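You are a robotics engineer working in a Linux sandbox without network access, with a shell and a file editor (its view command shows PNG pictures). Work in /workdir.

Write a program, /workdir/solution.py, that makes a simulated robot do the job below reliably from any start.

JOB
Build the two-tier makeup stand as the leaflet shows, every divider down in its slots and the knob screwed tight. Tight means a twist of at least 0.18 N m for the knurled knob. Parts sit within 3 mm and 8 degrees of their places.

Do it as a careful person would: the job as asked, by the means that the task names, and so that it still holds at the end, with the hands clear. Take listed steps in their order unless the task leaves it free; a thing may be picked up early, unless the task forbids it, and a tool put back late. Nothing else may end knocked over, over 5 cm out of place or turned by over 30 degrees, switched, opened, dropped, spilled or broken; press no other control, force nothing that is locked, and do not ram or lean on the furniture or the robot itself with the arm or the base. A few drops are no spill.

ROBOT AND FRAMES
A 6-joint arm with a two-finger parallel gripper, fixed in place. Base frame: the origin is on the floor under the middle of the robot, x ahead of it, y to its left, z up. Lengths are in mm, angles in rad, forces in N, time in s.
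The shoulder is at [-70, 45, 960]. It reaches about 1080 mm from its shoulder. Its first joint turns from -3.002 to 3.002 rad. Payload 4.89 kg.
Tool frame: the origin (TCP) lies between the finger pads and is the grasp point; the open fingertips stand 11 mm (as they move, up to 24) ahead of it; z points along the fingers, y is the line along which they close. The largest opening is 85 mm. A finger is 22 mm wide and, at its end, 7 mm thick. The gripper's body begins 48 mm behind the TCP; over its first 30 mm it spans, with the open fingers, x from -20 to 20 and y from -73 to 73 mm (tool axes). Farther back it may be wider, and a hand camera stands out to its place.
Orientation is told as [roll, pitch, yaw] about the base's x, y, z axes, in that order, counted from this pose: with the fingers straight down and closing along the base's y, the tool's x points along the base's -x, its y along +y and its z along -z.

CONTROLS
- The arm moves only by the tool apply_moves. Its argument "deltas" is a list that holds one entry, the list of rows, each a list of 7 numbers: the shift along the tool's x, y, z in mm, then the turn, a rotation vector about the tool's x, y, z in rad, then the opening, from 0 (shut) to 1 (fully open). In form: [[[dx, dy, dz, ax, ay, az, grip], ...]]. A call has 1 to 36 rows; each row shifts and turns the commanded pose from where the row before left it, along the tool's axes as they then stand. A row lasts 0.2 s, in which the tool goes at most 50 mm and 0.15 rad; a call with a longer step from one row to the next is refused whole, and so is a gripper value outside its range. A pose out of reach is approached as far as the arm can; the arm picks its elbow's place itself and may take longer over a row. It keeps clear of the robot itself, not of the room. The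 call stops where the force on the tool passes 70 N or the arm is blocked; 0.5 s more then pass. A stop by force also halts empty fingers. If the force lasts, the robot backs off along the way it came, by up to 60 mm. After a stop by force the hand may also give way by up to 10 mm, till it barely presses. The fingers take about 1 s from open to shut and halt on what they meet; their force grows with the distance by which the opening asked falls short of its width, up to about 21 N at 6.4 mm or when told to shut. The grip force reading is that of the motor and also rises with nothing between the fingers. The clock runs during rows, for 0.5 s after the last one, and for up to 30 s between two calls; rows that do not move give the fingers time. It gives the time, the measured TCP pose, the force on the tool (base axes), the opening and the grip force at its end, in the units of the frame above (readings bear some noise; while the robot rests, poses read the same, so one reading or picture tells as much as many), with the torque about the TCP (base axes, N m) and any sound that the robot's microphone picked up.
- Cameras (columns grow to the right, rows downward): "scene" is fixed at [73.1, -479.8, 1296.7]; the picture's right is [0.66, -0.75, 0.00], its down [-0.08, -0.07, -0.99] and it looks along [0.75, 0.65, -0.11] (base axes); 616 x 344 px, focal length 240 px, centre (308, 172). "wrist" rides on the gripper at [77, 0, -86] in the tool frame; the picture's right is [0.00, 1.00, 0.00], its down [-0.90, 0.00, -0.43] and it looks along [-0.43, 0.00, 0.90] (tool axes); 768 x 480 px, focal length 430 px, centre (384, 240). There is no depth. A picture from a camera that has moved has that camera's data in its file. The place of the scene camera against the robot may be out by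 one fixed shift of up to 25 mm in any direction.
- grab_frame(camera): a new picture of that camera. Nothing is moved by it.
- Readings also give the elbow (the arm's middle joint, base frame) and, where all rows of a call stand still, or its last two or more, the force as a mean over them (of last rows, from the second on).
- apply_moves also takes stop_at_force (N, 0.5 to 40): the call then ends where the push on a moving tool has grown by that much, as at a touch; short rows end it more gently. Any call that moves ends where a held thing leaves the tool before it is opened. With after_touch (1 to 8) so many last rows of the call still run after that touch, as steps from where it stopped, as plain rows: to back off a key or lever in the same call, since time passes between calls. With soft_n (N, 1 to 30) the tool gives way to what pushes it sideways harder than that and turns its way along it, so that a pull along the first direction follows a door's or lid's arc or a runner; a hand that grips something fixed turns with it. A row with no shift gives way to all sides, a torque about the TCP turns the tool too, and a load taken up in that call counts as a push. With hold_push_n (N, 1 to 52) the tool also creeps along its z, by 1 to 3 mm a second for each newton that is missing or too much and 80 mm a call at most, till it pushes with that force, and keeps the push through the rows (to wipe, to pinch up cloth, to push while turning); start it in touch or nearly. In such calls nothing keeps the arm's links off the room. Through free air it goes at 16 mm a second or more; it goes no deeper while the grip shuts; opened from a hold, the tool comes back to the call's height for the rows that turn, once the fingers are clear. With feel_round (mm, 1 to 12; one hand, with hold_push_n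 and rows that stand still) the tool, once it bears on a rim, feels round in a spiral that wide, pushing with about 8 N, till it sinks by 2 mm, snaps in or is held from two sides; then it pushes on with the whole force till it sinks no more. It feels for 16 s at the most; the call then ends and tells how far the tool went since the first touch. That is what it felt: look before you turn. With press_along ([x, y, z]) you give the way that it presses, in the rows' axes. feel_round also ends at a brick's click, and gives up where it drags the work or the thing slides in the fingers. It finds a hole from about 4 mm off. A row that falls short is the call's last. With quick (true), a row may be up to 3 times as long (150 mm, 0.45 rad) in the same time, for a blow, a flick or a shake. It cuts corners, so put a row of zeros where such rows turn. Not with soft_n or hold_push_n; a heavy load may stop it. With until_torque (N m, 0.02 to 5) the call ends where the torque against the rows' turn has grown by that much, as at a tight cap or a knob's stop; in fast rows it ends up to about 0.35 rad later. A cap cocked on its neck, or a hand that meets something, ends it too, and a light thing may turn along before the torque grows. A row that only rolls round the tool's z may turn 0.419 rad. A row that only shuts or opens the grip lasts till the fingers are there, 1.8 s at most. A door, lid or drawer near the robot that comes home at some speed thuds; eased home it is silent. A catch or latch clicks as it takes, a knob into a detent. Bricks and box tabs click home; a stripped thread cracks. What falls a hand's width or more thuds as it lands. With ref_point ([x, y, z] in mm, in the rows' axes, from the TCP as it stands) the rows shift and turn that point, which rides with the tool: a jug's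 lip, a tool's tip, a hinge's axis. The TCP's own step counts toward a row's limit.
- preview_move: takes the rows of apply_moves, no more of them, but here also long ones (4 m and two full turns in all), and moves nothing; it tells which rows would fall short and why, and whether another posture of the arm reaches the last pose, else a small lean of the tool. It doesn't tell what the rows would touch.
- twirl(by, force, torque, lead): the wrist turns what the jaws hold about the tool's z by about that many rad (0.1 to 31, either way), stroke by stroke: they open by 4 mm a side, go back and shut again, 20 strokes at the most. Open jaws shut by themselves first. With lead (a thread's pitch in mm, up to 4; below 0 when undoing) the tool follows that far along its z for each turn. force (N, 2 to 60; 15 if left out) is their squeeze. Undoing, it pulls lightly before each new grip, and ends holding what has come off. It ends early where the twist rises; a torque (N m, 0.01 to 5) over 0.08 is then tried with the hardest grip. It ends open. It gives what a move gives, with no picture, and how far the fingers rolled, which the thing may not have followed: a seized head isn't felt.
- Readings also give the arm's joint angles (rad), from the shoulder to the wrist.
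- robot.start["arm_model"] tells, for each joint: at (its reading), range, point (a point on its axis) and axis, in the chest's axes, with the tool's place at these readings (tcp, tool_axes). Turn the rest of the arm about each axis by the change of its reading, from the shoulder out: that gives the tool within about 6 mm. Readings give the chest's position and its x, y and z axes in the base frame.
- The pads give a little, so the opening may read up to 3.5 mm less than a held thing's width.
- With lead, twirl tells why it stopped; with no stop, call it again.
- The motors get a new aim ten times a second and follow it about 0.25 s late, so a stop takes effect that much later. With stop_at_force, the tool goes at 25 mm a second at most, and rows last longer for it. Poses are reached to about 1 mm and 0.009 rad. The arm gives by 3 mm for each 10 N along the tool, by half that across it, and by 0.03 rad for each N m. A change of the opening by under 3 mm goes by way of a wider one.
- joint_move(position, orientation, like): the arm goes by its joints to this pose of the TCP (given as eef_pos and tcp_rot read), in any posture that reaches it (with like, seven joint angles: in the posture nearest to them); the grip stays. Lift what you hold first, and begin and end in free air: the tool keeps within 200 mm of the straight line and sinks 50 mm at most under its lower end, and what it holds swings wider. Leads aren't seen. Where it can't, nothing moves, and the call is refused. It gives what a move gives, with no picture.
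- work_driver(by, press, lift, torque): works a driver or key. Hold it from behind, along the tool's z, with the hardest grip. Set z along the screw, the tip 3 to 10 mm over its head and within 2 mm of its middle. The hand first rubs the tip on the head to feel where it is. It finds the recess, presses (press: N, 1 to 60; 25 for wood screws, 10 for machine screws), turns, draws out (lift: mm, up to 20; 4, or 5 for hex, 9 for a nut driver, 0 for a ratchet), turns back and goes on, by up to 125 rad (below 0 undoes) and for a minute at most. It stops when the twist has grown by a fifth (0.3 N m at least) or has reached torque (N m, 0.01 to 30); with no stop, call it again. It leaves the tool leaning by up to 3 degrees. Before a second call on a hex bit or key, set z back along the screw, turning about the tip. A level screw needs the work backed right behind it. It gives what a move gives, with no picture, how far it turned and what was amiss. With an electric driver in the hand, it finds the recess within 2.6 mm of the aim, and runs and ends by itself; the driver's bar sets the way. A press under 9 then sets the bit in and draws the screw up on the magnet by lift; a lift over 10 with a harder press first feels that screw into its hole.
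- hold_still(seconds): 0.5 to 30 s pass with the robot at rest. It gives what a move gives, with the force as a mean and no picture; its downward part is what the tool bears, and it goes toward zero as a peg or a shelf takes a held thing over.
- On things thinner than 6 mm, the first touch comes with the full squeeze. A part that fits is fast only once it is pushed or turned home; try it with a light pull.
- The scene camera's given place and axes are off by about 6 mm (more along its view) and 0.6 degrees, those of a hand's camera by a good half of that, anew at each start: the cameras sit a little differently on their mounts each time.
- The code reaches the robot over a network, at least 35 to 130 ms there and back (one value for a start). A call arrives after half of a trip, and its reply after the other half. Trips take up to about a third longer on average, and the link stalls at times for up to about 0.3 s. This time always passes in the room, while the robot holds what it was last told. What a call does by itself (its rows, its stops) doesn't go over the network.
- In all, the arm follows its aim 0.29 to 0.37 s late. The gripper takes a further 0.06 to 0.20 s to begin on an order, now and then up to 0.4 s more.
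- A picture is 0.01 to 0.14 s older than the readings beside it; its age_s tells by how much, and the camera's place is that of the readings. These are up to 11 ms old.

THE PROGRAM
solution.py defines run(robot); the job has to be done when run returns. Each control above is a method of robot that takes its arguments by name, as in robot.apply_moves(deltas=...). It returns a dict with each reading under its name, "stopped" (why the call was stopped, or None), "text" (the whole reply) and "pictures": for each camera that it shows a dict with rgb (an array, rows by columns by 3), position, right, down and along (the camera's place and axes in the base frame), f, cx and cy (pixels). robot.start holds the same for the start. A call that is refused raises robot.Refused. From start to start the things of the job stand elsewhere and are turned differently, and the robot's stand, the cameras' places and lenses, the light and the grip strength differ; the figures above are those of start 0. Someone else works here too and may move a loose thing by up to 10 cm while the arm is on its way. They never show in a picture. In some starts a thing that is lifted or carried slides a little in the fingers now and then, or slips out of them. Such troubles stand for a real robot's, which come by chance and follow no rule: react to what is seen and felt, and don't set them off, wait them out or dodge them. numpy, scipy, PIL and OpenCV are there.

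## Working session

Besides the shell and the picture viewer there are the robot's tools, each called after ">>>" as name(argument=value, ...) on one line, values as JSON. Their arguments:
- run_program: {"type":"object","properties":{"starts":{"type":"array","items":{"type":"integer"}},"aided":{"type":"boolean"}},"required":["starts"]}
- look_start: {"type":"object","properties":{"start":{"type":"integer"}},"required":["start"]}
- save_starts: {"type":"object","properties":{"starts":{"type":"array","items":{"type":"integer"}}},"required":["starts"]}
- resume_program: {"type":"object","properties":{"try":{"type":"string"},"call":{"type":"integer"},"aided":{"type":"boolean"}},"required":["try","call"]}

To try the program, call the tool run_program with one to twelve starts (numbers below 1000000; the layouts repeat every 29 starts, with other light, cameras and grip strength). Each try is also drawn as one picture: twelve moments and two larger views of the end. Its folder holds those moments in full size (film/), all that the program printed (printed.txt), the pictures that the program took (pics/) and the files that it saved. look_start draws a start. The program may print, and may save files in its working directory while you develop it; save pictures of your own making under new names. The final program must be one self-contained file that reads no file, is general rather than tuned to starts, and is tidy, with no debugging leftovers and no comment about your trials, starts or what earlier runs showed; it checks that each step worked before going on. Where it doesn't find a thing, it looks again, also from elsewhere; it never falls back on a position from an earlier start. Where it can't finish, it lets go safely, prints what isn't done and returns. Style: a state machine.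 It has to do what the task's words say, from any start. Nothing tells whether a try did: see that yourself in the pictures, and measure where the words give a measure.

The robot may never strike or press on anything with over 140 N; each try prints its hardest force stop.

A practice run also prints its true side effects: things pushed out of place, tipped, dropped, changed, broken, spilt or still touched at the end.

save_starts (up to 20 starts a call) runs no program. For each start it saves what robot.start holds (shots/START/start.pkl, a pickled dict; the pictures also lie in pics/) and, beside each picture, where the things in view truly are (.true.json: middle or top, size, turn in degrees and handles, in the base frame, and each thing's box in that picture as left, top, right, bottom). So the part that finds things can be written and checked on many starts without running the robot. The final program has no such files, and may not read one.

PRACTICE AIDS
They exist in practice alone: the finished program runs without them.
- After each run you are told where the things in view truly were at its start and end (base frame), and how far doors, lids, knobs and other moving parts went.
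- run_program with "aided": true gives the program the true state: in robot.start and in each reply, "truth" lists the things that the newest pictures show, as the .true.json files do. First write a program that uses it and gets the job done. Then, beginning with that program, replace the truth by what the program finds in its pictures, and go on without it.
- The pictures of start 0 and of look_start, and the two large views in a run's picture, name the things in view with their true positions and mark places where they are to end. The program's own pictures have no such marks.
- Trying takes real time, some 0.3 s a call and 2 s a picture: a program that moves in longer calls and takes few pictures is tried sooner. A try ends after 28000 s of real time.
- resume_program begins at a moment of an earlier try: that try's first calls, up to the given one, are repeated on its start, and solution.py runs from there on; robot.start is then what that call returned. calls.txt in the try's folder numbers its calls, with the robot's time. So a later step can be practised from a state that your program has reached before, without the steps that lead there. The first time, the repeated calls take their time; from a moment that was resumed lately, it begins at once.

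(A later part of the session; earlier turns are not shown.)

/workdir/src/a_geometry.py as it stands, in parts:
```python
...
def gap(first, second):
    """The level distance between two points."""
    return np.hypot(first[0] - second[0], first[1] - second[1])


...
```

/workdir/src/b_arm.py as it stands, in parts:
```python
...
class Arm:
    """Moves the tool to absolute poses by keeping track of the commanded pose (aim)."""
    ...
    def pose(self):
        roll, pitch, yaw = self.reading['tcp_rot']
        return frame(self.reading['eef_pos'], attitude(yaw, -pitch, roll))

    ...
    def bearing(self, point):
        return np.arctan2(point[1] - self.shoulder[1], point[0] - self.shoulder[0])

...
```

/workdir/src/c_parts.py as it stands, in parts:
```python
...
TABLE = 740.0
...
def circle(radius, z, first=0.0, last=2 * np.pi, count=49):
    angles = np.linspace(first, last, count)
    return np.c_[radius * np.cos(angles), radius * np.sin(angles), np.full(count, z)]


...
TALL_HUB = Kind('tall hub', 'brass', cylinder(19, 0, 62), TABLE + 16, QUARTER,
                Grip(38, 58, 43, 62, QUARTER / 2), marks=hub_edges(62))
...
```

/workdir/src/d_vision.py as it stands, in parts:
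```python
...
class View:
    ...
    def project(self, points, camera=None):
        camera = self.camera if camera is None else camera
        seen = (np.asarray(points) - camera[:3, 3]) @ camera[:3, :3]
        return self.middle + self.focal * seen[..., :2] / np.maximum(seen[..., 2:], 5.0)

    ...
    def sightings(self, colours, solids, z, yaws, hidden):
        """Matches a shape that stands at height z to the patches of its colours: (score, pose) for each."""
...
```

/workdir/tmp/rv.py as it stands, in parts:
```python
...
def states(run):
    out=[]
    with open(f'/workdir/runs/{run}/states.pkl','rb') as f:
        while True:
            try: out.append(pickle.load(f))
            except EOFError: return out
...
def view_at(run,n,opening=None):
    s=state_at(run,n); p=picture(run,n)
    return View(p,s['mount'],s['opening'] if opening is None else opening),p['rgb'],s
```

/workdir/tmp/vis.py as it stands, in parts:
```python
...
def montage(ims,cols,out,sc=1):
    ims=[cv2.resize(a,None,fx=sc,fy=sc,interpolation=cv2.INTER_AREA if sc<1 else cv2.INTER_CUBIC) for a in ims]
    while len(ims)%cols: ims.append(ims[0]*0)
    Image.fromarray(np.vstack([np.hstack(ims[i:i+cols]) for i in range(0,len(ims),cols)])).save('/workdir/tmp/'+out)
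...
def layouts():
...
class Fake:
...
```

```bash
cd /workdir && cat src/e_scene.py; cat tmp/ed.py tmp/sm.py tmp/rv.py tmp/lg.sh; nproc; free -g
```

```text
# --------------------------------------------------------------------- scene

def columns(solid):
    """Points that fill the space under a solid's top, down to the table."""
    top = solid[solid[:, 2] > solid[:, 2].max() - 3.5]
    hull = top[cv2.convexHull(np.float32(top[:, :2]), returnPoints=False)[:, 0]]
    outline = edge(np.r_[hull, hull[:1]], 3.0)[:, 0] * [1, 1, 0]
    return np.concatenate([outline + z * UP for z in np.arange(solid[:, 2].max(), TABLE, -6.0)])


class Scene:
    """What is known of the things on the table."""

    def __init__(self):
        self.base = None        # the exact pose of the stand's base
        self.fitted = []        # (kind, pose in the base's frame) for each part on the stand
        self.seen = {}          # kind: (score, poses) of the loose parts, as last seen
        self.racks = {}         # kind of divider: the pose of its rack
        self.vacated = []       # the places from which parts were taken
        self.table_bearings = []

    def left(self, kind):
        """How many parts of this kind are still to be fitted."""
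        return LEAFLET.count(kind) - sum(other is kind for other, _ in self.fitted)

    def loose(self):
        """The kinds of which parts are still to be fitted."""
        return list(dict.fromkeys(LEAFLET[len(self.fitted):]))

    def place_of(self, kind):
        """A fitted part's pose in the base's frame."""
        return next((place for other, place in self.fitted if other is kind), np.eye(4))

    def tray(self):
        """The stand's uppermost tray, by whose rim the stand is measured."""
        return BASE if self.left(TIER) else TIER

    def stand(self, above=-1.0):
        """The stand's convex solids in the base's frame, but for those that end under a height."""
        solids = [BASE.body, POST] + [apply(place, kind.body) for kind, place in self.fitted]
        return [solid for solid in solids if solid[:, 2].max() > above]

    def stand_cover(self, view, above=-1.0):
        return view.cover([apply(self.base, solid) for solid in self.stand(above)], 2)

    def obstacles(self, but=()):
        """Points on everything that the hand has to keep clear of, but for the loose parts at these poses."""
        solids = [apply(self.base, solid) for solid in self.stand()]
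        solids += [apply(pose, RACKS[kind]) for kind, pose in self.racks.items()]
        solids += [apply(pose, kind.body) for kind, (_, poses) in self.seen.items() for pose in poses
                   if kind is not BASE and not any(pose is other for other in but)]
        return np.concatenate([columns(solid) for solid in solids])

    def sightings(self, view, kind, hidden):
        """Where a view may show the stand, a loose part or a row of dividers: (score, poses) for each."""
        if kind is BASE:
            solids = [solid for solid in self.stand() if np.hypot(*solid.mean(0)[:2]) < 10]
            found = view.sightings(('white', 'brass', 'teal', 'pink') if self.fitted else ('white',),
                                   solids, TABLE, [0.0], hidden)
            return [(score, [pose]) for score, pose in found if score > (0.45 if self.base is not None else 0.6)]
        if self.base is not None:
            hidden = hidden | self.stand_cover(view)
        if kind not in DIVIDERS:
            found = view.sightings([kind.colour], [kind.body], TABLE, [0.0], hidden)
            return [(score, [pose]) for score, pose in found if score > 0.7]
        count = self.left(kind)
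        row = [frame((0, (i - (count - 1) / 2) * RACK_PITCH, 0)) for i in range(count)]
        found = view.sightings([kind.colour], [apply(place, kind.body) for place in row], RACK_FLOOR,
                               np.arange(0, np.pi, 0.15 if count > 1 else 0.08), hidden)
        return [(score, [pose @ place for place in row]) for score, pose in found if score > 0.5]

    def note(self, view, kinds, hidden):
        """Records what a view shows of these kinds. Each patch of it goes to the kind that matches best."""
        found = [(score, kind, poses) for kind in kinds for score, poses in self.sightings(view, kind, hidden)]
        taken = []
        for score, kind, poses in sorted(found, key=first, reverse=True):
            pixel = view.project(apply(poses[0], kind.height / 2 * UP))
            if any(other is kind or other.colour == kind.colour and gap(pixel, spot) < 30 for other, spot in taken):
                continue
            taken.append((kind, pixel))
            if score > self.seen.get(kind, (0.0,))[0] - 0.05:
                self.seen[kind] = score, poses
                if kind in DIVIDERS:
                    self.note_rack(kind, poses)

    def note_rack(self, kind, poses):
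        """Records a rack's pose. Its dividers fill one end of it."""
        options = [poses[0] @ frame((0, 1.5 * RACK_PITCH, 0)), poses[-1] @ frame((0, -1.5 * RACK_PITCH, 0))]
        last = self.racks.get(kind, options[0])
        self.racks[kind] = min(options, key=lambda pose: gap(pose[:3, 3], last[:3, 3]))

    def track(self, view, hidden):
        """Measures the stand anew, also if it has been moved; tells whether the view shows it."""
        tray, last = self.tray(), self.base
        place = self.place_of(tray)
        top = place[2, 3] + tray.height + 1

        def refit(base):
            self.base = base
            pose, share = view.fit(tray, base @ place, (1.5, 1.5, 0, 0, 0, 0.01), hidden | self.stand_cover(view, top))
            self.base = pose @ inverse(place) if share > 0.65 else last
            return share > 0.65

        def rough(sighting):
            return view.measure(tray, spun(sighting, yaw_of(last)) @ place, hidden)[0] @ inverse(place)

        return refit(last) or any(refit(rough(poses[0])) for _, poses in self.sightings(view, BASE, hidden))

    def note_table(self, view, arm):
        """Records in which directions from the robot a view shows the table."""
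        rows, cols = np.nonzero(~grown(~view.masks['table'], 10)[::12, ::12])
        points = view.on_level(12.0 * np.c_[cols, rows], TABLE)
        self.table_bearings += [arm.bearing(point) for point in points if 500 < gap(point, arm.shoulder) < 1000]

    def take(self, kind, pose):
        """Records that the loose part at this pose has been taken away."""
        score, poses = self.seen.pop(kind)
        if kind not in DIVIDERS:
            self.vacated.append(pose[:3, 3])
        elif len(poses) > 1:
            self.seen[kind] = score, poses[1:]

    def confirm(self, view, kind, slot):
        """Records a part as fitted if the view shows it on its seat; tells whether it does."""
        fitted = self.fitted
        self.fitted = fitted + [(kind, self.seat(kind, slot))]
        shown = self.track(view, view.fingers)
        self.fitted = fitted
        if not shown:
            return False
        seat = self.base @ self.seat(kind, slot)
        if kind in DIVIDERS:
            pose, share = view.fit(kind, seat, (0.5, 0.3, 3, 0, 0.04, 0), view.fingers | self.stand_cover(view, kind.seat - TABLE + 20))
        else:
            pose, share = view.fit(kind, seat, (0.3, 0.3, 3, 0, 0, 0.03 * bool(kind.period)), view.fingers)
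        if share < 0.4 or np.abs(apply(pose, kind.body) - apply(seat, kind.body))[:, 2].max() > 2.5:
            return False
        self.fitted = fitted + [(kind, inverse(self.base) @ upright(np.r_[pose[:2, 3], kind.seat], yaw_of(pose)))]
        return True

    def free_slots(self, kind):
        filled = [round(np.arctan2(place[1, 3], place[0, 3]) / QUARTER) % 4
                  for other, place in self.fitted if other is kind]
        return [slot for slot in range(4) if slot not in filled]

    def seat(self, kind, slot=None):
        """Where a part belongs, in the base's frame. A divider's x axis points away from the post."""
        if kind not in DIVIDERS:
            return frame((kind.seat - TABLE) * UP)
        hub, tray = DIVIDERS[kind]
        inner = apply(self.place_of(hub), 15 * direction(slot * QUARTER))
        outer = apply(self.place_of(tray), (tray.radius - 7) * direction(slot * QUARTER))
        yaw = np.arctan2(outer[1] - inner[1], outer[0] - inner[0])
        middle = inner * [1, 1, 0] + (SLOT_END - 15 + kind.radius) * direction(yaw)
        return upright(middle + (kind.seat - TABLE) * UP, yaw)


# ------------------------------------------------------------------ planning

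CARRYING_HEIGHT = STUD_TOP + 20     # of a held part's underside
FREE_HEIGHT = STUD_TOP + 50         # of the TCP with an empty hand
MOST_DROP = {TALL_HUB: 40, TALL_DIVIDER: 8}     # how far they may slide home where the hand can't follow
LEANS = sorted(np.arange(-8, 9) / 10, key=lambda lean: abs(lean) + lean / 4)


def hand_blocks(opening):
    """The boxes that hold the hand and its camera: least and greatest x, y (to either side) and z."""
    y, z = opening / 2, fingertip(opening)
    return np.array([[(-11, y, z - 38), (11, y + 8, z)],
                     [(-8, y, z - 38), (8, y + 15, z - 8)],
                     [(-20, y, -90), (20, y + 32, z - 37)],
                     [(-20, 0, -90), (20, 73, -48)],
                     [(-45, 0, -260), (45, 50, -78)],
                     [(20, 0, -130), (100, 25, -68)]])


def clearance(tool, openings, obstacles):
    """How far the hand stays from the obstacles and, but for its fingertips, from the table."""
    blocks = np.concatenate([hand_blocks(opening) for opening in openings])
    points = apply(inverse(tool), obstacles)
    points[:, 1] = np.abs(points[:, 1])
    points = points[(points[:, 1] < 90) & (np.abs(points[:, 0]) < 120)][:, None]
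    outside = np.maximum(np.maximum(blocks[:, 0] - points, points - blocks[:, 1]), 0)
    lowest = apply(tool, box(*blocks[-1].T))[:, 2].min()
    return min(np.linalg.norm(outside, axis=2).min(initial=20.0), lowest - TABLE - 5)


def grip_pose(kind, angle, lean):
    """The tool's pose in the frame of the part that it holds."""
    grip, axes = kind.grip, attitude(kind.grip.angle + angle, lean)
    thin = grip.high - grip.low < 12
    aside = np.clip(30 * lean, -6, 6) * thin        # the pads then bear with their lower corner
    middle = (grip.low + grip.high) / 2
    to_tip = (middle - grip.low - (11 - abs(aside)) * abs(np.sin(lean))) / np.cos(lean)
    return frame(middle * UP + axes @ [-aside, 0, to_tip - fingertip(grip.width)], axes)


def lift_off(kind):
    """How far a part is lifted straight up to be clear of its neighbours."""
    return kind.height + 10 if kind in DIVIDERS else 35.0


def entry(kind):
    """The height at which a part's underside meets the stand."""
    return DIVIDERS[kind][0].seat + DIVIDERS[kind][0].height if kind in DIVIDERS else STUD_TOP


class Planner:
    """Chooses among the ways to hold a part, by the arm's reach and the room for the hand."""

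    def __init__(self, arm, scene):
        self.arm, self.scene = arm, scene

    def grips(self, kind, pose, obstacles):
        """The ways to take a part, the least leaning first: (cost, the tool's pose in its frame)."""
        for lean in LEANS:
            options = []
            for angle in kind.turns():
                grip = grip_pose(kind, angle, lean)
                tool = pose @ grip
                if self.arm.reaches(tool) and self.arm.reaches(shifted(tool, lift_off(kind) * UP)):
                    room = clearance(tool, (kind.grip.width, kind.grip.opening), obstacles)
                    if room > 2.5:
                        cost = abs(lean) + lean / 4 + 0.01 * abs(self.arm.posture(tool)[1]) + 0.2 / room
                        options.append((cost, grip))
            yield from sorted(options, key=first)

    def placing(self, kind, held, slot, obstacles):
        """The best turn of a held part on the stand and how far over its seat it is let go, or None."""
        if kind is KNOB and abs(heading_lean_roll(inverse(held))[1]) > 0.05:
            return None
        options = []
        for angle in kind.turns():
            tool = self.scene.base @ spun(self.scene.seat(kind, slot), angle) @ inverse(held)
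            if not (self.arm.reaches(tool) and self.arm.reaches(shifted(tool, (CARRYING_HEIGHT - kind.seat) * UP))):
                continue
            openings = kind.grip.width, kind.grip.width + 12
            drop = next((drop for drop in range(0, MOST_DROP.get(kind, 0) + 1, 2)
                         if clearance(shifted(tool, drop * UP), openings, obstacles) > 1.5), None)
            if drop is not None:
                twist = self.arm.posture(tool)[1]
                options.append((abs(twist + 2.4 if kind is KNOB else twist) + drop / 4, angle, drop))
        return min(options)[1:] if options else None

    def best_grip(self, kind, pose, slot, obstacles):
        """The cheapest grip by which the part at this pose can also be fitted: (cost, grip), or (inf, None)."""
        for cost, grip in self.grips(kind, pose, obstacles):
            if self.placing(kind, inverse(grip), slot, obstacles):
                return cost, grip
        return np.inf, None

    def choose(self, kind):
        """Which loose part of this kind to take, by what grip and for which slot: (pose, grip, slot)."""
        poses = self.scene.seen[kind][1]
        if gap(poses[0][:3, 3], self.arm.shoulder) > gap(poses[-1][:3, 3], self.arm.shoulder):
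            poses.reverse()
        slots = self.scene.free_slots(kind) if kind in DIVIDERS else [None]
        table = []
        for index, pose in enumerate(poses):
            obstacles = self.scene.obstacles(but=poses[:index + 1])
            table.append([self.best_grip(kind, pose, slot, obstacles) for slot in slots])
        order = min(itertools.permutations(range(len(slots))),
                    key=lambda order: sum(min(row[i][0], 9.0) * (1.1 - n / 30)
                                          for n, (row, i) in enumerate(zip(table, order))))
        return poses[0], table[0][order[0]][1], slots[order[0]]

    def resting_place(self, kind, held):
        """The tool's pose for setting a part down where the hand can take it again from straight above."""
        obstacles = self.scene.obstacles()
        options = []
        for place in self.scene.vacated:
            room = np.hypot(*(obstacles - place)[:, :2].T).min() - kind.radius
            for angle in kind.turns():
                tool = upright(place, angle) @ inverse(held)
                if self.arm.reaches(shifted(tool, 50 * UP)) and self.arm.reaches(shifted(tool, 0 * UP)):
                    if clearance(tool, (kind.grip.opening,), obstacles) > 5:
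                        cost = abs(gap(place, self.arm.shoulder) - 650) / 10 - min(room, 70)
                        options.append((cost + abs(self.arm.posture(tool)[1]), tool))
        return min(options, key=first)[1] if options else None
def sub(path, old, new):
    path='/workdir/src/'+path
    s=open(path).read(); assert s.count(old)==1,(path,old[:80],s.count(old)); open(path,'w').write(s.replace(old,new))
def cut(path, start, end, new=''):
    path='/workdir/src/'+path
    s=open(path).read(); assert s.count(start)==1,(path,start,s.count(start)); i=s.index(start); j=s.index(end,i+1) if end else len(s)
    open(path,'w').write(s[:i]+new+s[j:])
# summary of dev logs: python3 sm.py RUNNUMBER
import sys,glob,re,collections
for d in sorted(glob.glob('/workdir/runs/%03d_*'%int(sys.argv[1])),key=lambda d:int(d.split('start')[1])):
    try: L=open(d+'/log.txt').read().split('\n')
    except OSError: print(d,'no log'); continue
    ev=[]; cnt=collections.Counter(); part=0
    for l in L:
        m=re.match(r'\s*([\d.]+) #(\d+) p(\d+) ([A-Z_]+) (.*?) w',l)
        if m:
            t,n,p,st,k=m.groups()
            if st=='LOCATE' and prev=='INSPECT': cnt.clear()
            cnt[st]+=1; prev=st
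            if st in('DROPPED','WITHDRAW','BRING_NEARER','RESEAT') or st=='FIND_STAND' and k!='upper tier' or cnt[st]>1 and st in('SURVEY','CALIBRATE_CAMERA','LOCATE','CARRY','FIND_STAND') and not(st=='CARRY' and ev and ev[-1].startswith('WITH')):
                u=re.search(r'under ([\d.]+)',l)
                ev.append('%s(%s #%s p%s%s)'%(st[:8],k,n,p,' z'+u.group(1) if u and st in('WITHDRAW','DROPPED') else ''))
            if st=='FINISH': ev.append('DONE')
        elif 'GAVE UP' in l or 'CRASH' in l: ev.append(l.strip())
        elif 'sound' in l or 'hear' in l: ev.append(l.strip()[:60])
        elif 'END real' in l: ev.append(' '.join(l.split()))
    print(d.split('/')[-1],' '.join(ev)[:int(sys.argv[2]) if len(sys.argv)>2 else 700])
# review helpers: rebuild views and state from a dev run
from vis import *
import json
exec(source('a','b','c','d','e','f'))
KINDS={k.name:k for k in LEAFLET+[BASE]}
def states(run):
    out=[]
    with open(f'/workdir/runs/{run}/states.pkl','rb') as f:
        while True:
            try: out.append(pickle.load(f))
            except EOFError: return out
def picture(run,n):
    f=sorted(glob.glob(f'/workdir/runs/{run}/pics/*_wrist.png'))
    f=[x for x in f if not os.path.basename(x).startswith('000')][n-1]
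    p=json.load(open(f[:-4]+'.json')); p['rgb']=np.array(Image.open(f).convert('RGB')); return p
def state_at(run,n):
    return [s for s in states(run) if s['pics']<n][-1]
def scene_of(s):
    sc=Scene(); sc.base=s['base']; sc.fitted=[(KINDS[k],p) for k,p in s['fitted']]; sc.seen={KINDS[k]:v for k,v in s['seen'].items()}
    sc.racks={KINDS[k]:v for k,v in s['racks'].items()}; sc.vacated=s['vacated']; return sc
def view_at(run,n,opening=None):
    s=state_at(run,n); p=picture(run,n)
    return View(p,s['mount'],s['opening'] if opening is None else opening),p['rgb'],s
#!/bin/sh
# compact view of a log: states only
grep -v "^.\{6\}       " $1 | grep -v "held\|grip lean\|CHOOSE\|LIFT\|CARRY\|RELEASE" | cut -c1-${2:-120}
2
               total        used        free      shared  buff/cache   available
Mem:               3           0           3           0           0           3
Swap:              0           0           0
```

```bash
cd /workdir && cat runs/018_start20/log.txt | cut -c1-260 | head -90; cat tmp/vis.py | head -60
```

```text
   0.0 #0 p0 SURVEY tall hub w85.3  F [ 0.2 -0.4  0. ]
   2.0       p1 see upper tier [('0.99', '[779.7 339.3 740.0 y0.0]', 'err(1.7 3.3 0.0 y43.0 t0)')]
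   5.2       p2 see base [('0.77', '[667.7 637.4 740.0 y0.0]', 'err(5.7 6.4 0.0 y43.0 t0)')]
   5.2       p2 see short hub [('0.96', '[452.6 652.8 740.0 y0.0]', 'err(-0.4 6.8 0.0 y-39.0 t0)')]
   5.2       p2 see short divider [('0.79', '[847.1 446.4 746.0 y35.1]', 'err(1.1 2.4 -0.0 y-0.9 t0)'), ('0.78', '[846.8 446.6 746.0 y35.1]', 'err(0.8 2.6 -0.0 y-0.9 t0)')]
   5.2       p2 see knob [('0.97', '[414.9 691.8 740.0 y0.0]', 'err(-0.1 6.8 0.5 y0.0 t0)')]
   8.4       p3 see tall divider [('0.58', '[538.4 785.2 746.0 y81.8]', 'err(0.4 2.2 -0.0 y-1.2 t0)'), ('0.59', '[538.2 785.6 746.0 y81.4]', 'err(0.2 2.6 -0.0 y-1.6 t0)')]
   8.4       p3 see short hub [('0.91', '[453.9 650.4 740.0 y0.0]', 'err(0.9 4.4 0.0 y-39.0 t0)')]
   8.4       p3 see knob [('0.97', '[415.2 687.8 740.0 y0.0]', 'err(0.2 2.8 0.5 y0.0 t0)')]
  14.4       p4 see upper tier [('1.00', '[781.7 342.0 740.0 y0.0]', 'err(3.7 6.0 0.0 y43.0 t0)')]
  20.2       p6 see upper tier [('1.00', '[778.2 338.7 740.0 y0.0]', 'err(0.2 2.7 0.0 y43.0 t0)')]
  20.2       p6 see short divider [('0.54', '[847.1 449.3 746.0 y35.5]', 'err(1.1 5.3 -0.0 y-0.5 t0)')]
  23.9       p7 see base [('0.89', '[662.5 634.3 740.0 y0.0]', 'err(0.5 3.3 0.0 y43.0 t0)')]
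  23.9       p7 see upper tier [('0.94', '[777.7 336.9 740.0 y0.0]', 'err(-0.3 0.9 0.0 y43.0 t0)')]
  23.9       p7 see short hub [('0.91', '[450.9 651.4 740.0 y0.0]', 'err(-2.1 5.4 0.0 y-39.0 t0)')]
  23.9       p7 see short divider [('0.69', '[825.3 474.8 746.0 y34.8]', 'err(0.3 0.8 -0.0 y-1.2 t0)')]
  23.9       p7 see top disc [('0.79', '[565.9 889.2 740.0 y0.0]', 'err(-1.1 10.2 0.5 y0.0 t0)')]
  23.9       p7 see knob [('0.97', '[413.7 690.4 740.0 y0.0]', 'err(-1.3 5.4 0.5 y0.0 t0)')]
  28.1       p8 see base [('0.78', '[660.9 631.4 740.0 y0.0]', 'err(-1.1 0.4 0.0 y43.0 t0)')]
  28.1       p8 see tall hub [('0.77', '[447.9 643.2 740.0 y0.0]', 'err(137.9 -292.8 0.0 y16.0 t0)')]
  28.1       p8 see tall divider [('0.65', '[537.6 784.3 746.0 y82.1]', 'err(-0.4 1.3 -0.0 y-0.9 t0)'), ('0.64', '[537.6 784.3 746.0 y82.1]', 'err(-0.4 1.3 -0.0 y-0.9 t0)')]
  28.1       p8 see short hub [('0.94', '[452.8 648.6 740.0 y0.0]', 'err(-0.2 2.6 0.0 y-39.0 t0)')]
  28.1       p8 see top disc [('0.94', '[567.4 882.7 740.0 y0.0]', 'err(0.4 3.7 0.5 y0.0 t0)')]
  28.1       p8 see knob [('0.96', '[414.6 687.5 740.0 y0.0]', 'err(-0.4 2.5 0.5 y0.0 t0)')]
  31.9       p9 see short hub [('0.95', '[454.0 649.7 740.0 y0.0]', 'err(1.0 3.7 0.0 y-39.0 t0)')]
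  31.9       p9 see knob [('0.97', '[415.7 687.9 740.0 y0.0]', 'err(0.7 2.9 0.5 y0.0 t0)')]
  37.0       p11 see upper tier [('0.74', '[781.7 338.7 740.0 y0.0]', 'err(3.7 2.7 0.0 y43.0 t0)')]
  39.5 #24 p12 CALIBRATE_CAMERA tall hub w85.3  F [ 0.7 -0.2 -0.4]
  45.0       p13 see base [('0.92', '[660.0 632.1 740.0 y0.0]', 'err(-2.0 1.1 0.0 y43.0 t0)')]
  45.0       p13 fit base [660.2 629.2 741.7 y-0.0] share 0.98 d [ 0.2  -2.88  1.72] -0.0 err(-1.7 -1.8 0.0 y43.0 t0)
  48.4       p14 see base [('0.98', '[661.5 630.6 740.0 y0.0]', 'err(-0.5 -0.4 0.0 y43.0 t0)')]
  48.4       p14 fit base [661.3 630.5 741.7 y-0.0] share 0.97 d [-0.14 -0.12  1.72] -0.0 err(-0.5 -0.5 0.0 y43.0 t0)
  53.1       p15 see base [('0.89', '[660.6 636.6 740.0 y0.0]', 'err(-1.4 5.6 0.0 y43.0 t0)')]
  53.1       p15 fit base [661.0 632.2 744.4 y0.0] share 0.98 d [ 0.38 -4.46  4.38] 0.0 err(-1.0 1.1 0.0 y43.0 t0)
  57.1       p16 see base [('0.91', '[663.6 629.6 740.0 y0.0]', 'err(1.6 -1.4 0.0 y43.0 t0)')]
  57.1       p16 fit base [663.0 630.6 741.6 y-0.0] share 1.00 d [-0.66  0.99  1.55] -0.0 err(0.9 -0.5 0.0 y43.0 t0)
  60.3       p17 see base [('0.94', '[662.3 628.4 740.0 y0.0]', 'err(0.3 -2.6 0.0 y43.0 t0)')]
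  60.3       p17 fit base [662.5 630.5 741.7 y0.0] share 0.98 d [0.17 2.07 1.68] 0.0 err(0.3 -0.4 0.0 y43.0 t0)
  65.3       p18 see base [('0.99', '[662.3 631.5 740.0 y0.0]', 'err(0.3 0.5 0.0 y43.0 t0)')]
  65.3       p18 fit base [662.0 631.0 742.0 y0.0] share 0.96 d [-0.28 -0.42  2.03] 0.0 err(0.1 -0.1 0.0 y43.0 t0)
  65.3    mount [ 1.32 -0.4   1.81] [ 3.07 -5.98 -3.06] share 0.94
  65.3       p18 fit base [662.0 630.5 740.0 y0.0] share 0.96 d [ 0.13 -0.03  0.  ] 0.0 err(0.0 -0.5 0.0 y43.0 t0)
  65.3       p18 fit base [662.0 630.6 740.0 y-43.5] share 0.84 d [0.01 0.03 0.  ] 0.1 err(0.0 -0.4 0.0 y-0.5 t0)
  65.3 #36 p18 LOCATE tall hub w85.3  F [ 0.  -0.3  0.3]
  69.1       p19 see short hub [('0.96', '[451.8 647.3 740.0 y0.0]', 'err(-1.2 1.3 0.0 y-39.0 t0)')]
  69.1       p19 see short divider [('0.77', '[844.6 444.0 746.0 y35.1]', 'err(-1.4 0.0 -0.0 y-0.9 t0)')]
  69.1       p19 see knob [('0.97', '[415.2 685.1 740.0 y0.0]', 'err(0.2 0.1 0.5 y0.0 t0)')]
  72.5       p20 see tall divider [('0.62', '[537.5 781.7 746.0 y81.8]', 'err(-0.5 -1.3 -0.0 y-1.2 t0)')]
  72.5       p20 see short hub [('0.92', '[453.0 647.5 740.0 y0.0]', 'err(0.0 1.5 0.0 y-39.0 t0)')]
  72.5       p20 see knob [('0.97', '[415.6 685.1 740.0 y0.0]', 'err(0.6 0.1 0.5 y0.0 t0)')]
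  77.3       p21 see upper tier [('0.99', '[778.1 336.4 740.0 y0.0]', 'err(0.1 0.4 0.0 y43.0 t0)')]
  80.2       p22 see upper tier [('0.98', '[778.2 337.4 740.0 y0.0]', 'err(0.2 1.4 0.0 y43.0 t0)'), ('0.70', '[597.6 -139.5 740.0 y0.0]', 'err(-180.4 -475.5 0.0 y43.0 t0)')]
  86.1       p24 see upper tier [('1.00', '[777.3 336.1 740.0 y0.0]', 'err(-0.7 0.1 0.0 y43.0 t0)')]
  86.1       p24 see short divider [('0.59', '[845.2 445.7 746.0 y35.5]', 'err(-0.8 1.7 -0.0 y-0.5 t0)')]
  89.7       p25 see upper tier [('0.94', '[778.2 335.1 740.0 y0.0]', 'err(0.2 -0.9 0.0 y43.0 t0)')]
  89.7       p25 see short hub [('0.90', '[452.2 648.0 740.0 y0.0]', 'err(-0.8 2.0 0.0 y-39.0 t0)')]
  89.7       p25 see short divider [('0.67', '[825.0 473.6 746.0 y35.5]', 'err(0.0 -0.4 -0.0 y-0.5 t0)')]
  89.7       p25 see top disc [('0.85', '[565.6 880.9 740.0 y0.0]', 'err(-1.4 1.9 0.5 y0.0 t0)')]
  89.7       p25 see knob [('0.96', '[414.5 686.4 740.0 y0.0]', 'err(-0.5 1.4 0.5 y0.0 t0)')]
  94.0       p26 see tall hub [('0.76', '[449.1 642.7 740.0 y0.0]', 'err(139.1 -293.3 0.0 y16.0 t0)')]
  94.0       p26 see tall divider [('0.65', '[537.5 783.0 746.0 y82.1]', 'err(-0.5 -0.0 -0.0 y-0.9 t0)')]
  94.0       p26 see short hub [('0.95', '[453.6 646.9 740.0 y0.0]', 'err(0.6 0.9 0.0 y-39.0 t0)')]
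  94.0       p26 see top disc [('0.95', '[567.7 879.2 740.0 y0.0]', 'err(0.7 0.2 0.5 y0.0 t0)')]
  94.0       p26 see knob [('0.98', '[415.5 685.5 740.0 y0.0]', 'err(0.5 0.5 0.5 y0.0 t0)')]
  97.8       p27 see short hub [('0.94', '[453.4 646.5 740.0 y0.0]', 'err(0.4 0.5 0.0 y-39.0 t0)')]
  97.8       p27 see knob [('0.96', '[415.8 685.3 740.0 y0.0]', 'err(0.8 0.3 0.5 y0.0 t0)')]
 103.0       p29 see upper tier [('0.74', '[779.9 336.6 740.0 y0.0]', 'err(1.9 0.6 0.0 y43.0 t0)')]
 106.7 GAVE UP no tall hub is to be seen standing on the table
 106.7 END real 141 cpu 21 pics 30
import pickle,sys,glob,os,time
import numpy as np,cv2
from PIL import Image
np.set_printoptions(precision=2,suppress=True,linewidth=200)
def source(*names):
    return ''.join(open(f).read() for n in names for f in sorted(glob.glob(f'/workdir/src/{n}_*.py')))
def load(run,n):
    r=pickle.load(open(f'/workdir/runs/{run}/{n}.pkl','rb')); return r
def montage(ims,cols,out,sc=1):
    ims=[cv2.resize(a,None,fx=sc,fy=sc,interpolation=cv2.INTER_AREA if sc<1 else cv2.INTER_CUBIC) for a in ims]
    while len(ims)%cols: ims.append(ims[0]*0)
    Image.fromarray(np.vstack([np.hstack(ims[i:i+cols]) for i in range(0,len(ims),cols)])).save('/workdir/tmp/'+out)
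def showmask(v,rgb):
    o=(rgb*0.45).astype(np.uint8)
    for c,col in dict(white=(255,255,255),brass=(255,200,0),teal=(0,255,220),pink=(255,80,200)).items(): o[v.masks[c]]=col
    return o
def overlay(v,rgb,kind,pose,hidden,sc=3,pad=25,size=None,text=''):
    pieces=v.outline(kind,pose)
    if kind.marks is not None: pieces=np.r_[pieces,kind.marks]
    P=np.asarray(pieces)@pose[:3,:3].T+pose[:3,3]
    uv=v.project(P.mean(1)); c=(uv.min(0)+uv.max(0))/2; h=size or (np.ptp(uv,axis=0).max()/2+pad); N=400; s=N/2/h
    M=np.array([[s,0,N/2-s*c[0]],[0,s,N/2-s*c[1]]])
    o=cv2.warpAffine(rgb,M,(N,N),flags=cv2.INTER_CUBIC)
    vis=v.shows(uv,hidden)
    for p,k in zip(uv@M[:,:2].T+M[:,2],vis): cv2.circle(o,(int(p[0]*16),int(p[1]*16)),12,(255,0,0) if k else (0,0,255),-1,cv2.LINE_AA,4)
    cv2.putText(o,text,(3,16),0,0.5,(255,255,0),1,cv2.LINE_AA)
    return o
def layouts():
    import json
    out={}
    for n in range(29):
        d=f'/workdir/shots/{n}'; s=pickle.load(open(d+'/start.pkl','rb')); T={}
        for f in glob.glob(d+'/pics/*.true.json')+glob.glob(d+'/*.true.json'):
            D={}
            for t in json.load(open(f))['things']: D.setdefault(t['name'],[]).append(t)
            for k,v in D.items():
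                if len(v)>len(T.get(k,[])): T[k]=v
        out[n]=(s,T)
    return out
class Fake:
    def __init__(s,start): s.start=start
```

```bash
cd /workdir && for s in 1 3 7 10; do echo == $s; grep -n -A14 "INSERT knob" runs/018_start$s/log.txt | head -24 | cut -c1-200; done
```

```text
== 1
373: 680.4 #415 p111 INSERT knob w28.9 under 892.1 F [-0.1  0.1 -1. ]
374- 683.3    #416 stop [549.6, 591.2, 909.0] [-0.2, -0.7, -0.6] stopped in row 10: the force on the tool changed by as much 
375- 686.3       feel 4.3 False aim z 906.1 [-0.46 -0.29  4.31] [-0.03, 0.0, -0.01]
376- 686.3 #418 p111 START_THREAD knob w28.9 under 877.4 F [-0.46 -0.29  4.31]
377- 698.7 #422 p111 WITHDRAW knob w28.9 under 879.3 F [ 2.76 -0.73 -0.81]
378- 700.2 #423 p111 CARRY knob w28.9 under 902.0 F [ -0.8   0.6 -15.4]
379- 709.9 #425 p111 ALIGN knob w28.9 under 902.0 F [  0.8  -0.8 -17.8]
380- 709.9       p112 held err(-0.9 -0.3 -0.2 y0.0 t0) tool-aim [-0.09  0.83  1.26] [-1.5 -4.6  2.1]
381- 709.9       p112 fit upper tier [549.1 591.5 818.0 y22.0] share 0.34 d [-0.37  0.41  0.  ] 0.0 err(-0.9 -0.5 -24.0 y-6.0 t0)
382- 709.9 #426 p112 FIND_STAND knob w28.9 under 902.5 F [  0.8  -0.8 -17.8]
383- 712.7       p113 held err(-1.0 -0.0 -0.2 y0.0 t0) tool-aim [0.02 0.12 1.56] [-1.04 -4.51  2.74]
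384- 712.7       p113 fit upper tier [549.5 591.1 818.0 y22.0] share 0.00 d [0. 0. 0.] 0.0 err(-0.5 200.1 -74.0 y-6.0 t0)
385- 717.3       p114 held err(-0.6 0.0 0.1 y0.0 t0) tool-aim [1.15 0.18 1.33] [-1.91 -4.29  3.01]
386- 717.3       p114 fit upper tier [549.5 591.1 818.0 y22.0] share 0.00 d [0. 0. 0.] 0.0 err(40.5 -132.9 -144.0 y-6.0 t0)
387- 720.4       p115 held err(-1.3 0.1 0.6 y0.0 t0) tool-aim [0.55 0.2  0.13] [-1.28 -4.15  2.79]
== 3
397: 715.8 #453 p127 INSERT knob w29.4 under 892.0 F [-0.5 -0.3 -1. ]
398- 718.4    #454 stop [495.6, 657.6, 908.5] [-0.2, 0.9, 0.2] stopped in row 10: the force on the tool changed by as much 
399- 721.4       feel 4.5 False aim z 905.5 [-0.59 -0.48  5.49] [-0.07, 0.04, 0.03]
400- 721.4 #456 p127 START_THREAD knob w29.4 under 877.5 F [-0.59 -0.48  5.49]
401- 733.6 #460 p127 WITHDRAW knob w29.4 under 880.1 F [-2.91 -0.34 -1.5 ]
402- 735.1 #461 p127 CARRY knob w29.4 under 902.0 F [  0.3  -0.5 -16. ]
403- 745.9 #463 p127 ALIGN knob w29.4 under 902.0 F [  0.7  -0.2 -17.4]
404- 745.9       p128 held err(-0.8 -0.3 -0.1 y0.0 t0) tool-aim [0.26 0.19 0.43] [-3.12  0.82  5.94]
405- 745.9       p128 fit upper tier [495.7 658.2 818.0 y43.3] share 0.37 d [0.76 0.59 0.  ] -0.0 err(-0.3 0.2 -23.0 y2.3 t0)
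406- 745.9 #464 p128 FIND_STAND knob w29.4 under 902.2 F [  0.7  -0.2 -17.4]
407- 748.5       p129 held err(-0.5 -0.1 1.1 y0.0 t1) tool-aim [-1.92 -2.72  1.98] [-2.15  0.58  6.1 ]
408- 748.5       p129 fit upper tier [494.9 657.6 818.0 y43.3] share 0.00 d [0. 0. 0.] 0.0 err(6.9 202.6 -73.0 y3.3 t1)
409- 752.8       p130 held err(-0.6 0.2 1.8 y0.0 t1) tool-aim [ 2.64  2.   -2.16] [ 0.45 -0.89 -2.25]
410- 752.8       p130 fit upper tier [494.9 657.6 818.0 y43.3] share 0.00 d [0. 0. 0.] 0.0 err(43.9 -100.4 -139.0 y6.3 t1)
411- 755.6       p131 held err(-0.5 0.5 2.1 y0.0 t0) tool-aim [-1.37  1.94  0.62] [ 1.11 -1.68 -2.23]
== 7
376: 696.2 #435 p121 INSERT knob w28.9 under 892.9 F [ 0.   0.3 -1.5]
377- 699.2    #436 stop [444.4, 584.5, 910.0] [1.3, -2.5, 0.0] stopped in row 11: the force on the tool changed by as much 
378- 700.7       feel 4.5 False aim z 908.5 [-2.11 -5.58  2.57] [0.02, 0.02, 0.02]
379- 700.7 #437 p121 START_THREAD knob w28.9 under 879.1 F [-2.11 -5.58  2.57]
380- 713.9 #442 p121 TIGHTEN knob w28.9 under 878.2 F [ 1.9 -2.5 -2.3]
381- 778.0    #443 twirl [447.4, 585.2, 906.6] 14.992 None
382- 844.3    #444 twirl [447.4, 585.1, 905.3] 14.992 None
383- 871.4    #445 twirl [447.6, 585.3, 904.9] 3.438 the twist at the wrist rose to the torque asked for
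384- 884.1    #446 twirl [447.9, 585.3, 904.9] 0.0 the twist at the wrist rose to the torque asked for
385- 887.3 #448 p121 INSPECT knob w50.4  F [ 0.1 -0.6 -0.2]
386- 889.1       p122 fit upper tier [447.4 585.2 818.0 y-42.4] share 0.97 d [1.07 0.37 0.  ] 0.9 err(0.4 0.2 0.0 y-0.4 t0)
387- 889.1       p122 fit knob [447.8 585.3 872.9 y-42.4] share 0.98 d [ 0.37  0.02 -0.14] 0.0 err(0.8 0.3 0.4 y0.0 t0)
388- 889.1 #450 p122 FINISH  w85.5  F [0.6 0.3 0. ]
389- 889.1 END real 1087 cpu 39 pics 122
== 10
376: 689.6 #422 p117 INSERT knob w29.6 under 892.1 F [-0.3 -0.5 -0.2]
377- 692.6    #423 stop [487.2, 446.0, 909.6] [-0.3, 0.8, 1.0] stopped in row 11: the force on the tool changed by as much 
378- 694.1       feel 4.1 False aim z 908.2 [-0.24 -0.34  2.39] [0.04, 0.0, 0.0]
379- 694.1 #424 p117 START_THREAD knob w29.2 under 878.8 F [-0.24 -0.34  2.39]
380- 707.5 #429 p117 TIGHTEN knob w29.2 under 878.0 F [-2.8 -1.3 -1.6]
381- 770.9    #430 twirl [487.7, 446.3, 907.0] 14.992 None
382- 836.0    #431 twirl [487.9, 446.5, 904.5] 14.992 None
383- 863.6    #432 twirl [487.6, 446.7, 904.4] 3.456 the twist at the wrist rose to the torque asked for
384- 876.9    #433 twirl [487.4, 446.4, 904.6] 0.0 the twist at the wrist rose to the torque asked for
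385- 880.3 #435 p117 INSPECT knob w50.6  F [ 0.1 -0.2  0.5]
386- 882.2       p118 fit upper tier [488.3 446.7 818.0 y-28.2] share 0.97 d [0.45 0.24 0.  ] -0.0 err(0.3 0.7 -0.0 y-0.2 t0)
387- 882.2       p118 fit knob [488.4 447.0 872.0 y-28.3] share 0.82 d [ 0.11  0.27 -1.  ] 0.0 err(0.4 1.0 -0.5 y0.0 t0)
388- 882.2 #437 p118 FINISH  w85.5  F [-0.3  0.1  0.4]
389- 882.2 END real 1060 cpu 41 pics 118
```

```bash
cd /workdir/tmp && cat > v20.py <<'E'
from rv import *
run='018_start20'
ims=[]
for n in (3,8,9,10,26,27):
    v,rgb,s=view_at(run,n,85.3)
    o=rgb.copy(); p=v.project(np.array([310,936,771.]))
    cv2.circle(o,(int(p[0]),int(p[1])),30,(255,0,0),1); cv2.putText(o,'p%d'%n,(5,20),0,0.7,(255,255,0),2)
    ims.append(o)
    print(n,p,[(round(sc,2),ps[:3,3]) for sc,ps in v.sightings(['brass'],[TALL_HUB.body],TABLE,[0.0],v.fingers)])
montage(ims,2,'m.png',0.8)
E
python3 v20.py
```

```text
3 [590.87 459.84] [(0.65, array([443.04, 635.16, 740.  ])), (0.38, array([406.8 , 663.08, 740.  ]))]
8 [630.56 367.31] [(0.77, array([447.94, 643.23, 740.  ])), (0.47, array([412.3 , 673.96, 740.  ])), (0.2, array([309.19, 939.36, 740.  ]))]
9 [594.58 563.06] [(0.61, array([438.79, 626.98, 740.  ])), (0.33, array([400.49, 653.12, 740.  ]))]
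10 [892.26 464.19] []
26 [631.27 367.74] [(0.76, array([449.11, 642.68, 740.  ])), (0.48, array([413.09, 672.44, 740.  ])), (0.32, array([309.24, 937.42, 740.  ])), (0.32, array([309.24, 937.42, 740.  ]))]
27 [597.47 567.66] [(0.6, array([438.05, 623.73, 740.  ])), (0.33, array([400.72, 648.83, 740.  ]))]
```

View /workdir/tmp/m.png

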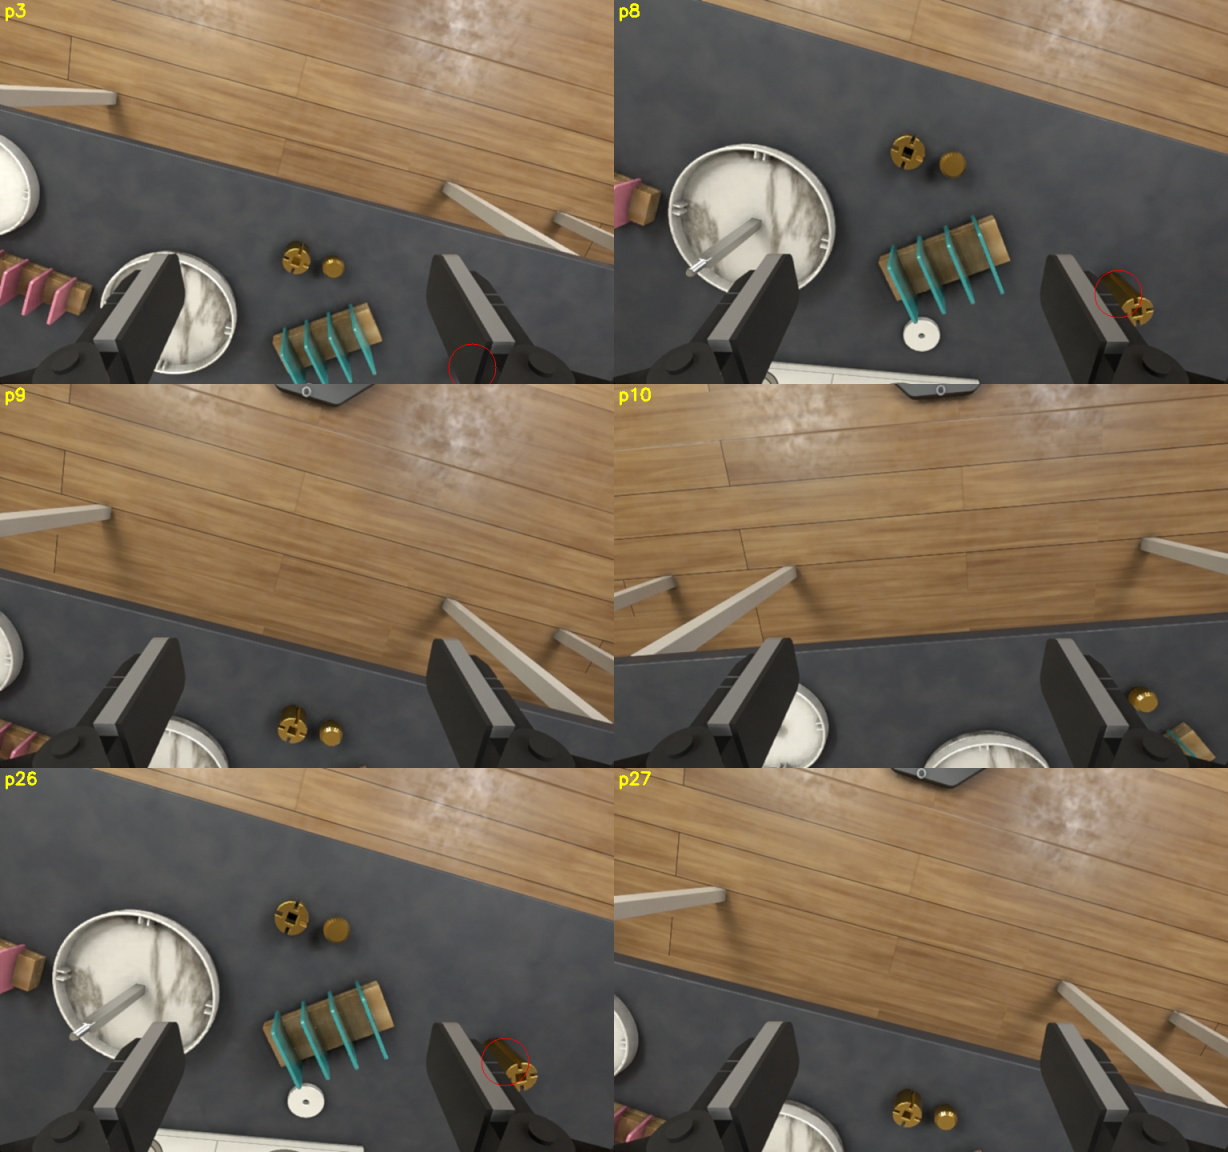

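```bash
cd /workdir && grep -n -B9 -A14 "DROPPED" runs/018_start13/log.txt | cut -c1-210 | head -40; echo; grep -n -B7 -A12 "DROPPED" runs/018_start3/log.txt | cut -c1-210 | head -30; ls runs/018_start13 ; sed -n 244,252p runs/018_start13/calls.txt | cut -c1-200
```

```text
232- 387.2    grip lean -0.00 slot 0
233- 387.2 #238 p69 GRASP short divider w84.9  F [-0.5  0.5  0. ]
234- 393.2       p70 fit short divider [702.6 425.3 746.0 y43.4] share 1.00 d [-0.25 -0.41  0.  ] -0.1 err(-0.4 0.3 -0.0 y0.4 t0)
235- 396.8       p71 fit short divider [702.7 425.3 746.0 y43.3] share 1.00 d [0.03 0.04 0.  ] -0.1 err(-0.3 0.3 -0.0 y0.3 t0)
236- 399.5    held [0.11 0.09 0.66] [-0. -0.  0.]
237- 399.5 #246 p72 LIFT short divider w4.2 under 745.6 F [-0.07 -0.14 -0.12]
238- 401.7 #247 p72 CARRY short divider w4.4 under 795.6 F [-0.7  0.1  0.4]
239- 402.9    #248 stop [700.9, 425.9, 873.1] [-0.2, -0.9, 1.8] stopped in row 3: the held thing left the tool; the commande
240- 402.9 #248 p72 ALIGN short divider w0.0 under 830.0 F [-0.2 -0.9  1.8]
241: 402.9 #248 p72 DROPPED short divider w0.0 under 830.0 F [-0.2 -0.9  1.8]
242- 402.9 #248 p72 LOCATE short divider w0.0  F [-0.2 -0.9  1.8]
243- 405.9       p73 see short divider [('0.81', '[776.7 346.2 746.0 y43.0]', 'err(-0.3 -0.8 -0.0 y-0.0 t0)')]
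244- 405.9       p73 fit short divider [777.1 346.7 746.0 y43.4] share 0.77 d [0.42 0.42 0.  ] 0.4 err(0.1 -0.3 -0.0 y0.4 t0)
245- 405.9       p73 fit short divider [752.5 372.9 746.0 y43.4] share 0.76 d [0.32 0.35 0.  ] 0.5 err(0.5 -0.1 -0.0 y0.4 t0)
246- 405.9       p73 fit short divider [727.9 399.2 746.0 y43.3] share 0.76 d [0.24 0.3  0.  ] 0.4 err(-0.1 0.2 -0.0 y0.3 t0)
247- 405.9       p73 fit short divider [702.7 425.3 746.0 y43.1] share 0.80 d [-0.43  0.04  0.  ] 0.1 err(-0.3 0.3 -0.0 y0.1 t0)
248- 405.9 #250 p73 CHOOSE_GRIP short divider w85.2  F [ 0.  -0.4 -0.3]
249- 405.9    grip lean -0.00 slot 0
250- 405.9 #250 p73 GRASP short divider w85.2  F [ 0.  -0.4 -0.3]
251- 411.8       p74 fit short divider [702.8 425.2 746.0 y43.2] share 1.00 d [ 0.09 -0.06  0.  ] 0.2 err(-0.2 0.2 -0.0 y0.2 t0)
252- 415.3       p75 fit short divider [702.8 425.3 746.0 y43.2] share 0.99 d [0.08 0.1  0.  ] -0.0 err(-0.2 0.3 -0.0 y0.2 t0)
253- 418.0    held [ 0.37 -0.07  0.1 ] [0. 0. 0.]
254- 418.0 #258 p76 LIFT short divider w3.9 under 745.9 F [0.17 0.16 0.08]
255- 420.3 #259 p76 CARRY short divider w3.9 under 795.9 F [-0.1  0.1  0.3]

48-  43.9 #22 p11 GRASP tall hub w85.1  F [-0.1 -0.4  0. ]
49-  47.8       p12 fit tall hub [520.8 473.3 740.0 y38.8] share 0.71 d [ 0.11 -0.61  0.  ] 0.2 err(0.8 -0.7 0.0 y-0.2 t0)
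50-  51.4       p13 fit tall hub [520.9 473.2 740.0 y38.6] share 0.76 d [ 0.08 -0.08  0.  ] -0.2 err(0.9 -0.8 0.0 y-0.4 t0)
51-  54.7       p14 fit tall hub [520.9 472.8 740.0 y38.4] share 0.70 d [-0.01 -0.15  0.  ] -0.2 err(0.9 -1.2 0.0 y-0.6 t0)
52-  54.7    held [ 1.38 -0.3   1.11] [ 0. -0. -0.]
53-  54.7 #30 p14 LIFT tall hub w37.3 under 739.3 F [0.19 0.04 0.04]
54-  57.1    #31 stop [522.0, 473.0, 840.7] [-0.1, 0.4, 0.4] stopped in row 5: the held thing left the tool; the commande
55:  57.1 #31 p14 DROPPED tall hub w0.0 under 773.7 F [-0.1  0.4  0.4]
56-  57.1 #31 p14 LOCATE tall hub w0.0  F [-0.1  0.4  0.4]
57-  60.4       p15 see tall hub [('0.73', '[520.2 474.2 740.0 y0.0]', 'err(1.2 1.2 0.0 y-38.0 t0)')]
58-  60.4       p15 see upper tier [('0.73', '[684.1 363.0 740.0 y0.0]', 'err(0.1 -4.0 0.0 y44.0 t0)')]
59-  60.4       p15 see top disc [('0.95', '[391.3 518.5 740.0 y0.0]', 'err(-0.7 1.5 0.5 y0.0 t0)')]
60-  60.4       p15 fit tall hub [519.5 473.3 740.0 y0.0] share 0.88 d [-0.73 -0.85  0.  ] 0.0 err(0.5 0.3 0.0 y-38.0 t0)
61-  60.4       p15 fit tall hub [519.4 473.3 740.0 y38.3] share 0.90 d [-0.06 -0.06  0.  ] 0.1 err(0.4 0.3 0.0 y0.3 t0)
62-  60.4 #33 p15 CHOOSE_GRIP tall hub w85.2  F [-0.1  0.2  0.3]
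63-  60.4    grip lean -0.00 slot None
64-  60.4 #33 p15 GRASP tall hub w85.2  F [-0.1  0.2  0.3]
65-  64.5       p16 fit tall hub [519.3 472.4 740.0 y38.4] share 0.68 d [-0.1  -0.89  0.  ] 0.2 err(0.3 -0.6 0.0 y0.4 t0)
66-  68.0       p17 fit tall hub [519.6 472.3 740.0 y38.2] share 0.77 d [ 0.28 -0.06  0.  ] -0.2 err(0.6 -0.7 0.0 y0.2 t0)
67-  71.0       p18 fit tall hub [519.6 472.2 740.0 y38.2] share 0.73 d [-0.01 -0.24  0.  ] -0.0 err(0.6 -0.8 0.0 y0.2 t0)
calls.txt
film
film.png
log.txt
pics
printed.txt
solution.py
states.pkl
244 398.0 s apply_moves
245 399.5 s apply_moves
246 399.5 s grab_frame
247 401.7 s apply_moves
248 402.9 s apply_moves
249 405.9 s apply_moves
250 406.0 s grab_frame
251 411.8 s apply_moves
252 411.9 s grab_frame
```

```bash
cd /workdir/tmp && cat > t20.py <<'E'
from rv import *
L=layouts()
for n,(s,T) in L.items():
    a=Arm(Fake(s)); b0=a.bearing(a.pose[:3,3])
    pts=[(k,t['centre']) for k,v in T.items() for t in v if k in ('stand base','tall hub','short hub','upper tier','top disc','knurled knob','tall divider','short divider')]
    r=[gap(c,a.shoulder) for k,c in pts]; b=[a.bearing(c) for k,c in pts]
    print(n,len(pts),'b0 %.2f'%b0,'bear %.2f %.2f'%(min(b),max(b)),'r %.0f %.0f'%(min(r),max(r)), end=' | ' if n%2==0 else '\n')
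E
python3 t20.py
```

```text
0 10 b0 1.54 bear 0.42 1.27 r 641 910 | 1 14 b0 0.83 bear 0.48 1.29 r 562 915
2 14 b0 1.38 bear 0.58 1.57 r 553 928 | 3 11 b0 0.90 bear 0.53 1.44 r 503 923
4 14 b0 0.60 bear 0.47 1.48 r 703 901 | 5 14 b0 0.29 bear 0.36 1.37 r 636 956
6 10 b0 1.00 bear 0.42 1.46 r 672 925 | 7 14 b0 1.17 bear 0.49 1.35 r 599 958
8 14 b0 0.19 bear 0.41 1.38 r 559 937 | 9 14 b0 0.39 bear 0.25 1.29 r 678 998
10 14 b0 1.20 bear 0.34 1.31 r 584 836 | 11 9 b0 1.30 bear 0.51 1.49 r 674 865
12 12 b0 -0.37 bear -0.70 0.29 r 449 892 | 13 14 b0 0.76 bear 0.39 1.43 r 497 797
14 14 b0 0.89 bear 0.66 1.61 r 669 969 | 15 14 b0 1.22 bear 0.48 1.45 r 597 952
16 14 b0 1.05 bear 0.32 1.25 r 558 886 | 17 14 b0 0.66 bear 0.31 1.54 r 598 832
18 14 b0 0.86 bear 0.36 1.26 r 616 853 | 19 14 b0 0.36 bear 0.58 1.43 r 612 900
20 14 b0 0.24 bear 0.44 1.31 r 756 1015 | 21 9 b0 1.61 bear 0.31 1.21 r 662 923
22 14 b0 1.13 bear 0.48 1.58 r 511 932 | 23 14 b0 1.24 bear 0.41 1.44 r 656 995
24 14 b0 0.61 bear 0.22 1.28 r 586 965 | 25 13 b0 1.03 bear 0.37 1.45 r 602 899
26 14 b0 1.18 bear 0.52 1.35 r 524 886 | 27 14 b0 1.67 bear 0.47 1.33 r 602 942
28 14 b0 0.71 bear 0.59 1.51 r 599 913 | 
```

```bash
cd /workdir/tmp && cat > t21.py <<'E'
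from rv import *
for r in sorted(glob.glob('/workdir/runs/018_*')):
    r=os.path.basename(r); S=states(r); b=np.array(S[-1]['bearings']); s1=[s for s in S if s['state']=='calibrate_camera'][0]
    print(r,'seed %.2f %.2f'%tuple(b[:2]),'table %.2f %.2f'%(b[2:].min(),b[2:].max()),np.percentile(b[2:],[1,99]),'survey pics',s1['pics'])
E
python3 t21.py; cd /workdir; for s in 7 10 13 14 23; do grep -c "stop \[" runs/018_start$s/log.txt; done; awk '/INSERT|GRASP|ALIGN/{if(c>3)print FILENAME, last, c; c=0; last=$0} /stop \[/{c++}' runs/018_start{7,10,13,14,23}/log.txt | cut -c1-140
```

```text
018_start1 seed 0.13 1.53 table -0.03 1.62 [0.08 1.58] survey pics 4
018_start10 seed 0.50 1.90 table -0.16 1.72 [-0.06  1.61] survey pics 4
018_start13 seed 0.06 1.46 table -0.08 1.79 [0.03 1.63] survey pics 4
018_start14 seed 0.19 1.59 table 0.08 1.79 [0.16 1.67] survey pics 8
018_start20 seed -0.46 0.94 table 0.09 1.56 [0.15 1.46] survey pics 12
018_start23 seed 0.54 1.94 table 0.07 1.73 [0.15 1.65] survey pics 15
018_start3 seed 0.20 1.60 table -0.07 1.79 [0.04 1.62] survey pics 4
018_start7 seed 0.47 1.87 table 0.02 1.63 [0.1  1.59] survey pics 4
14
13
13
13
13
```

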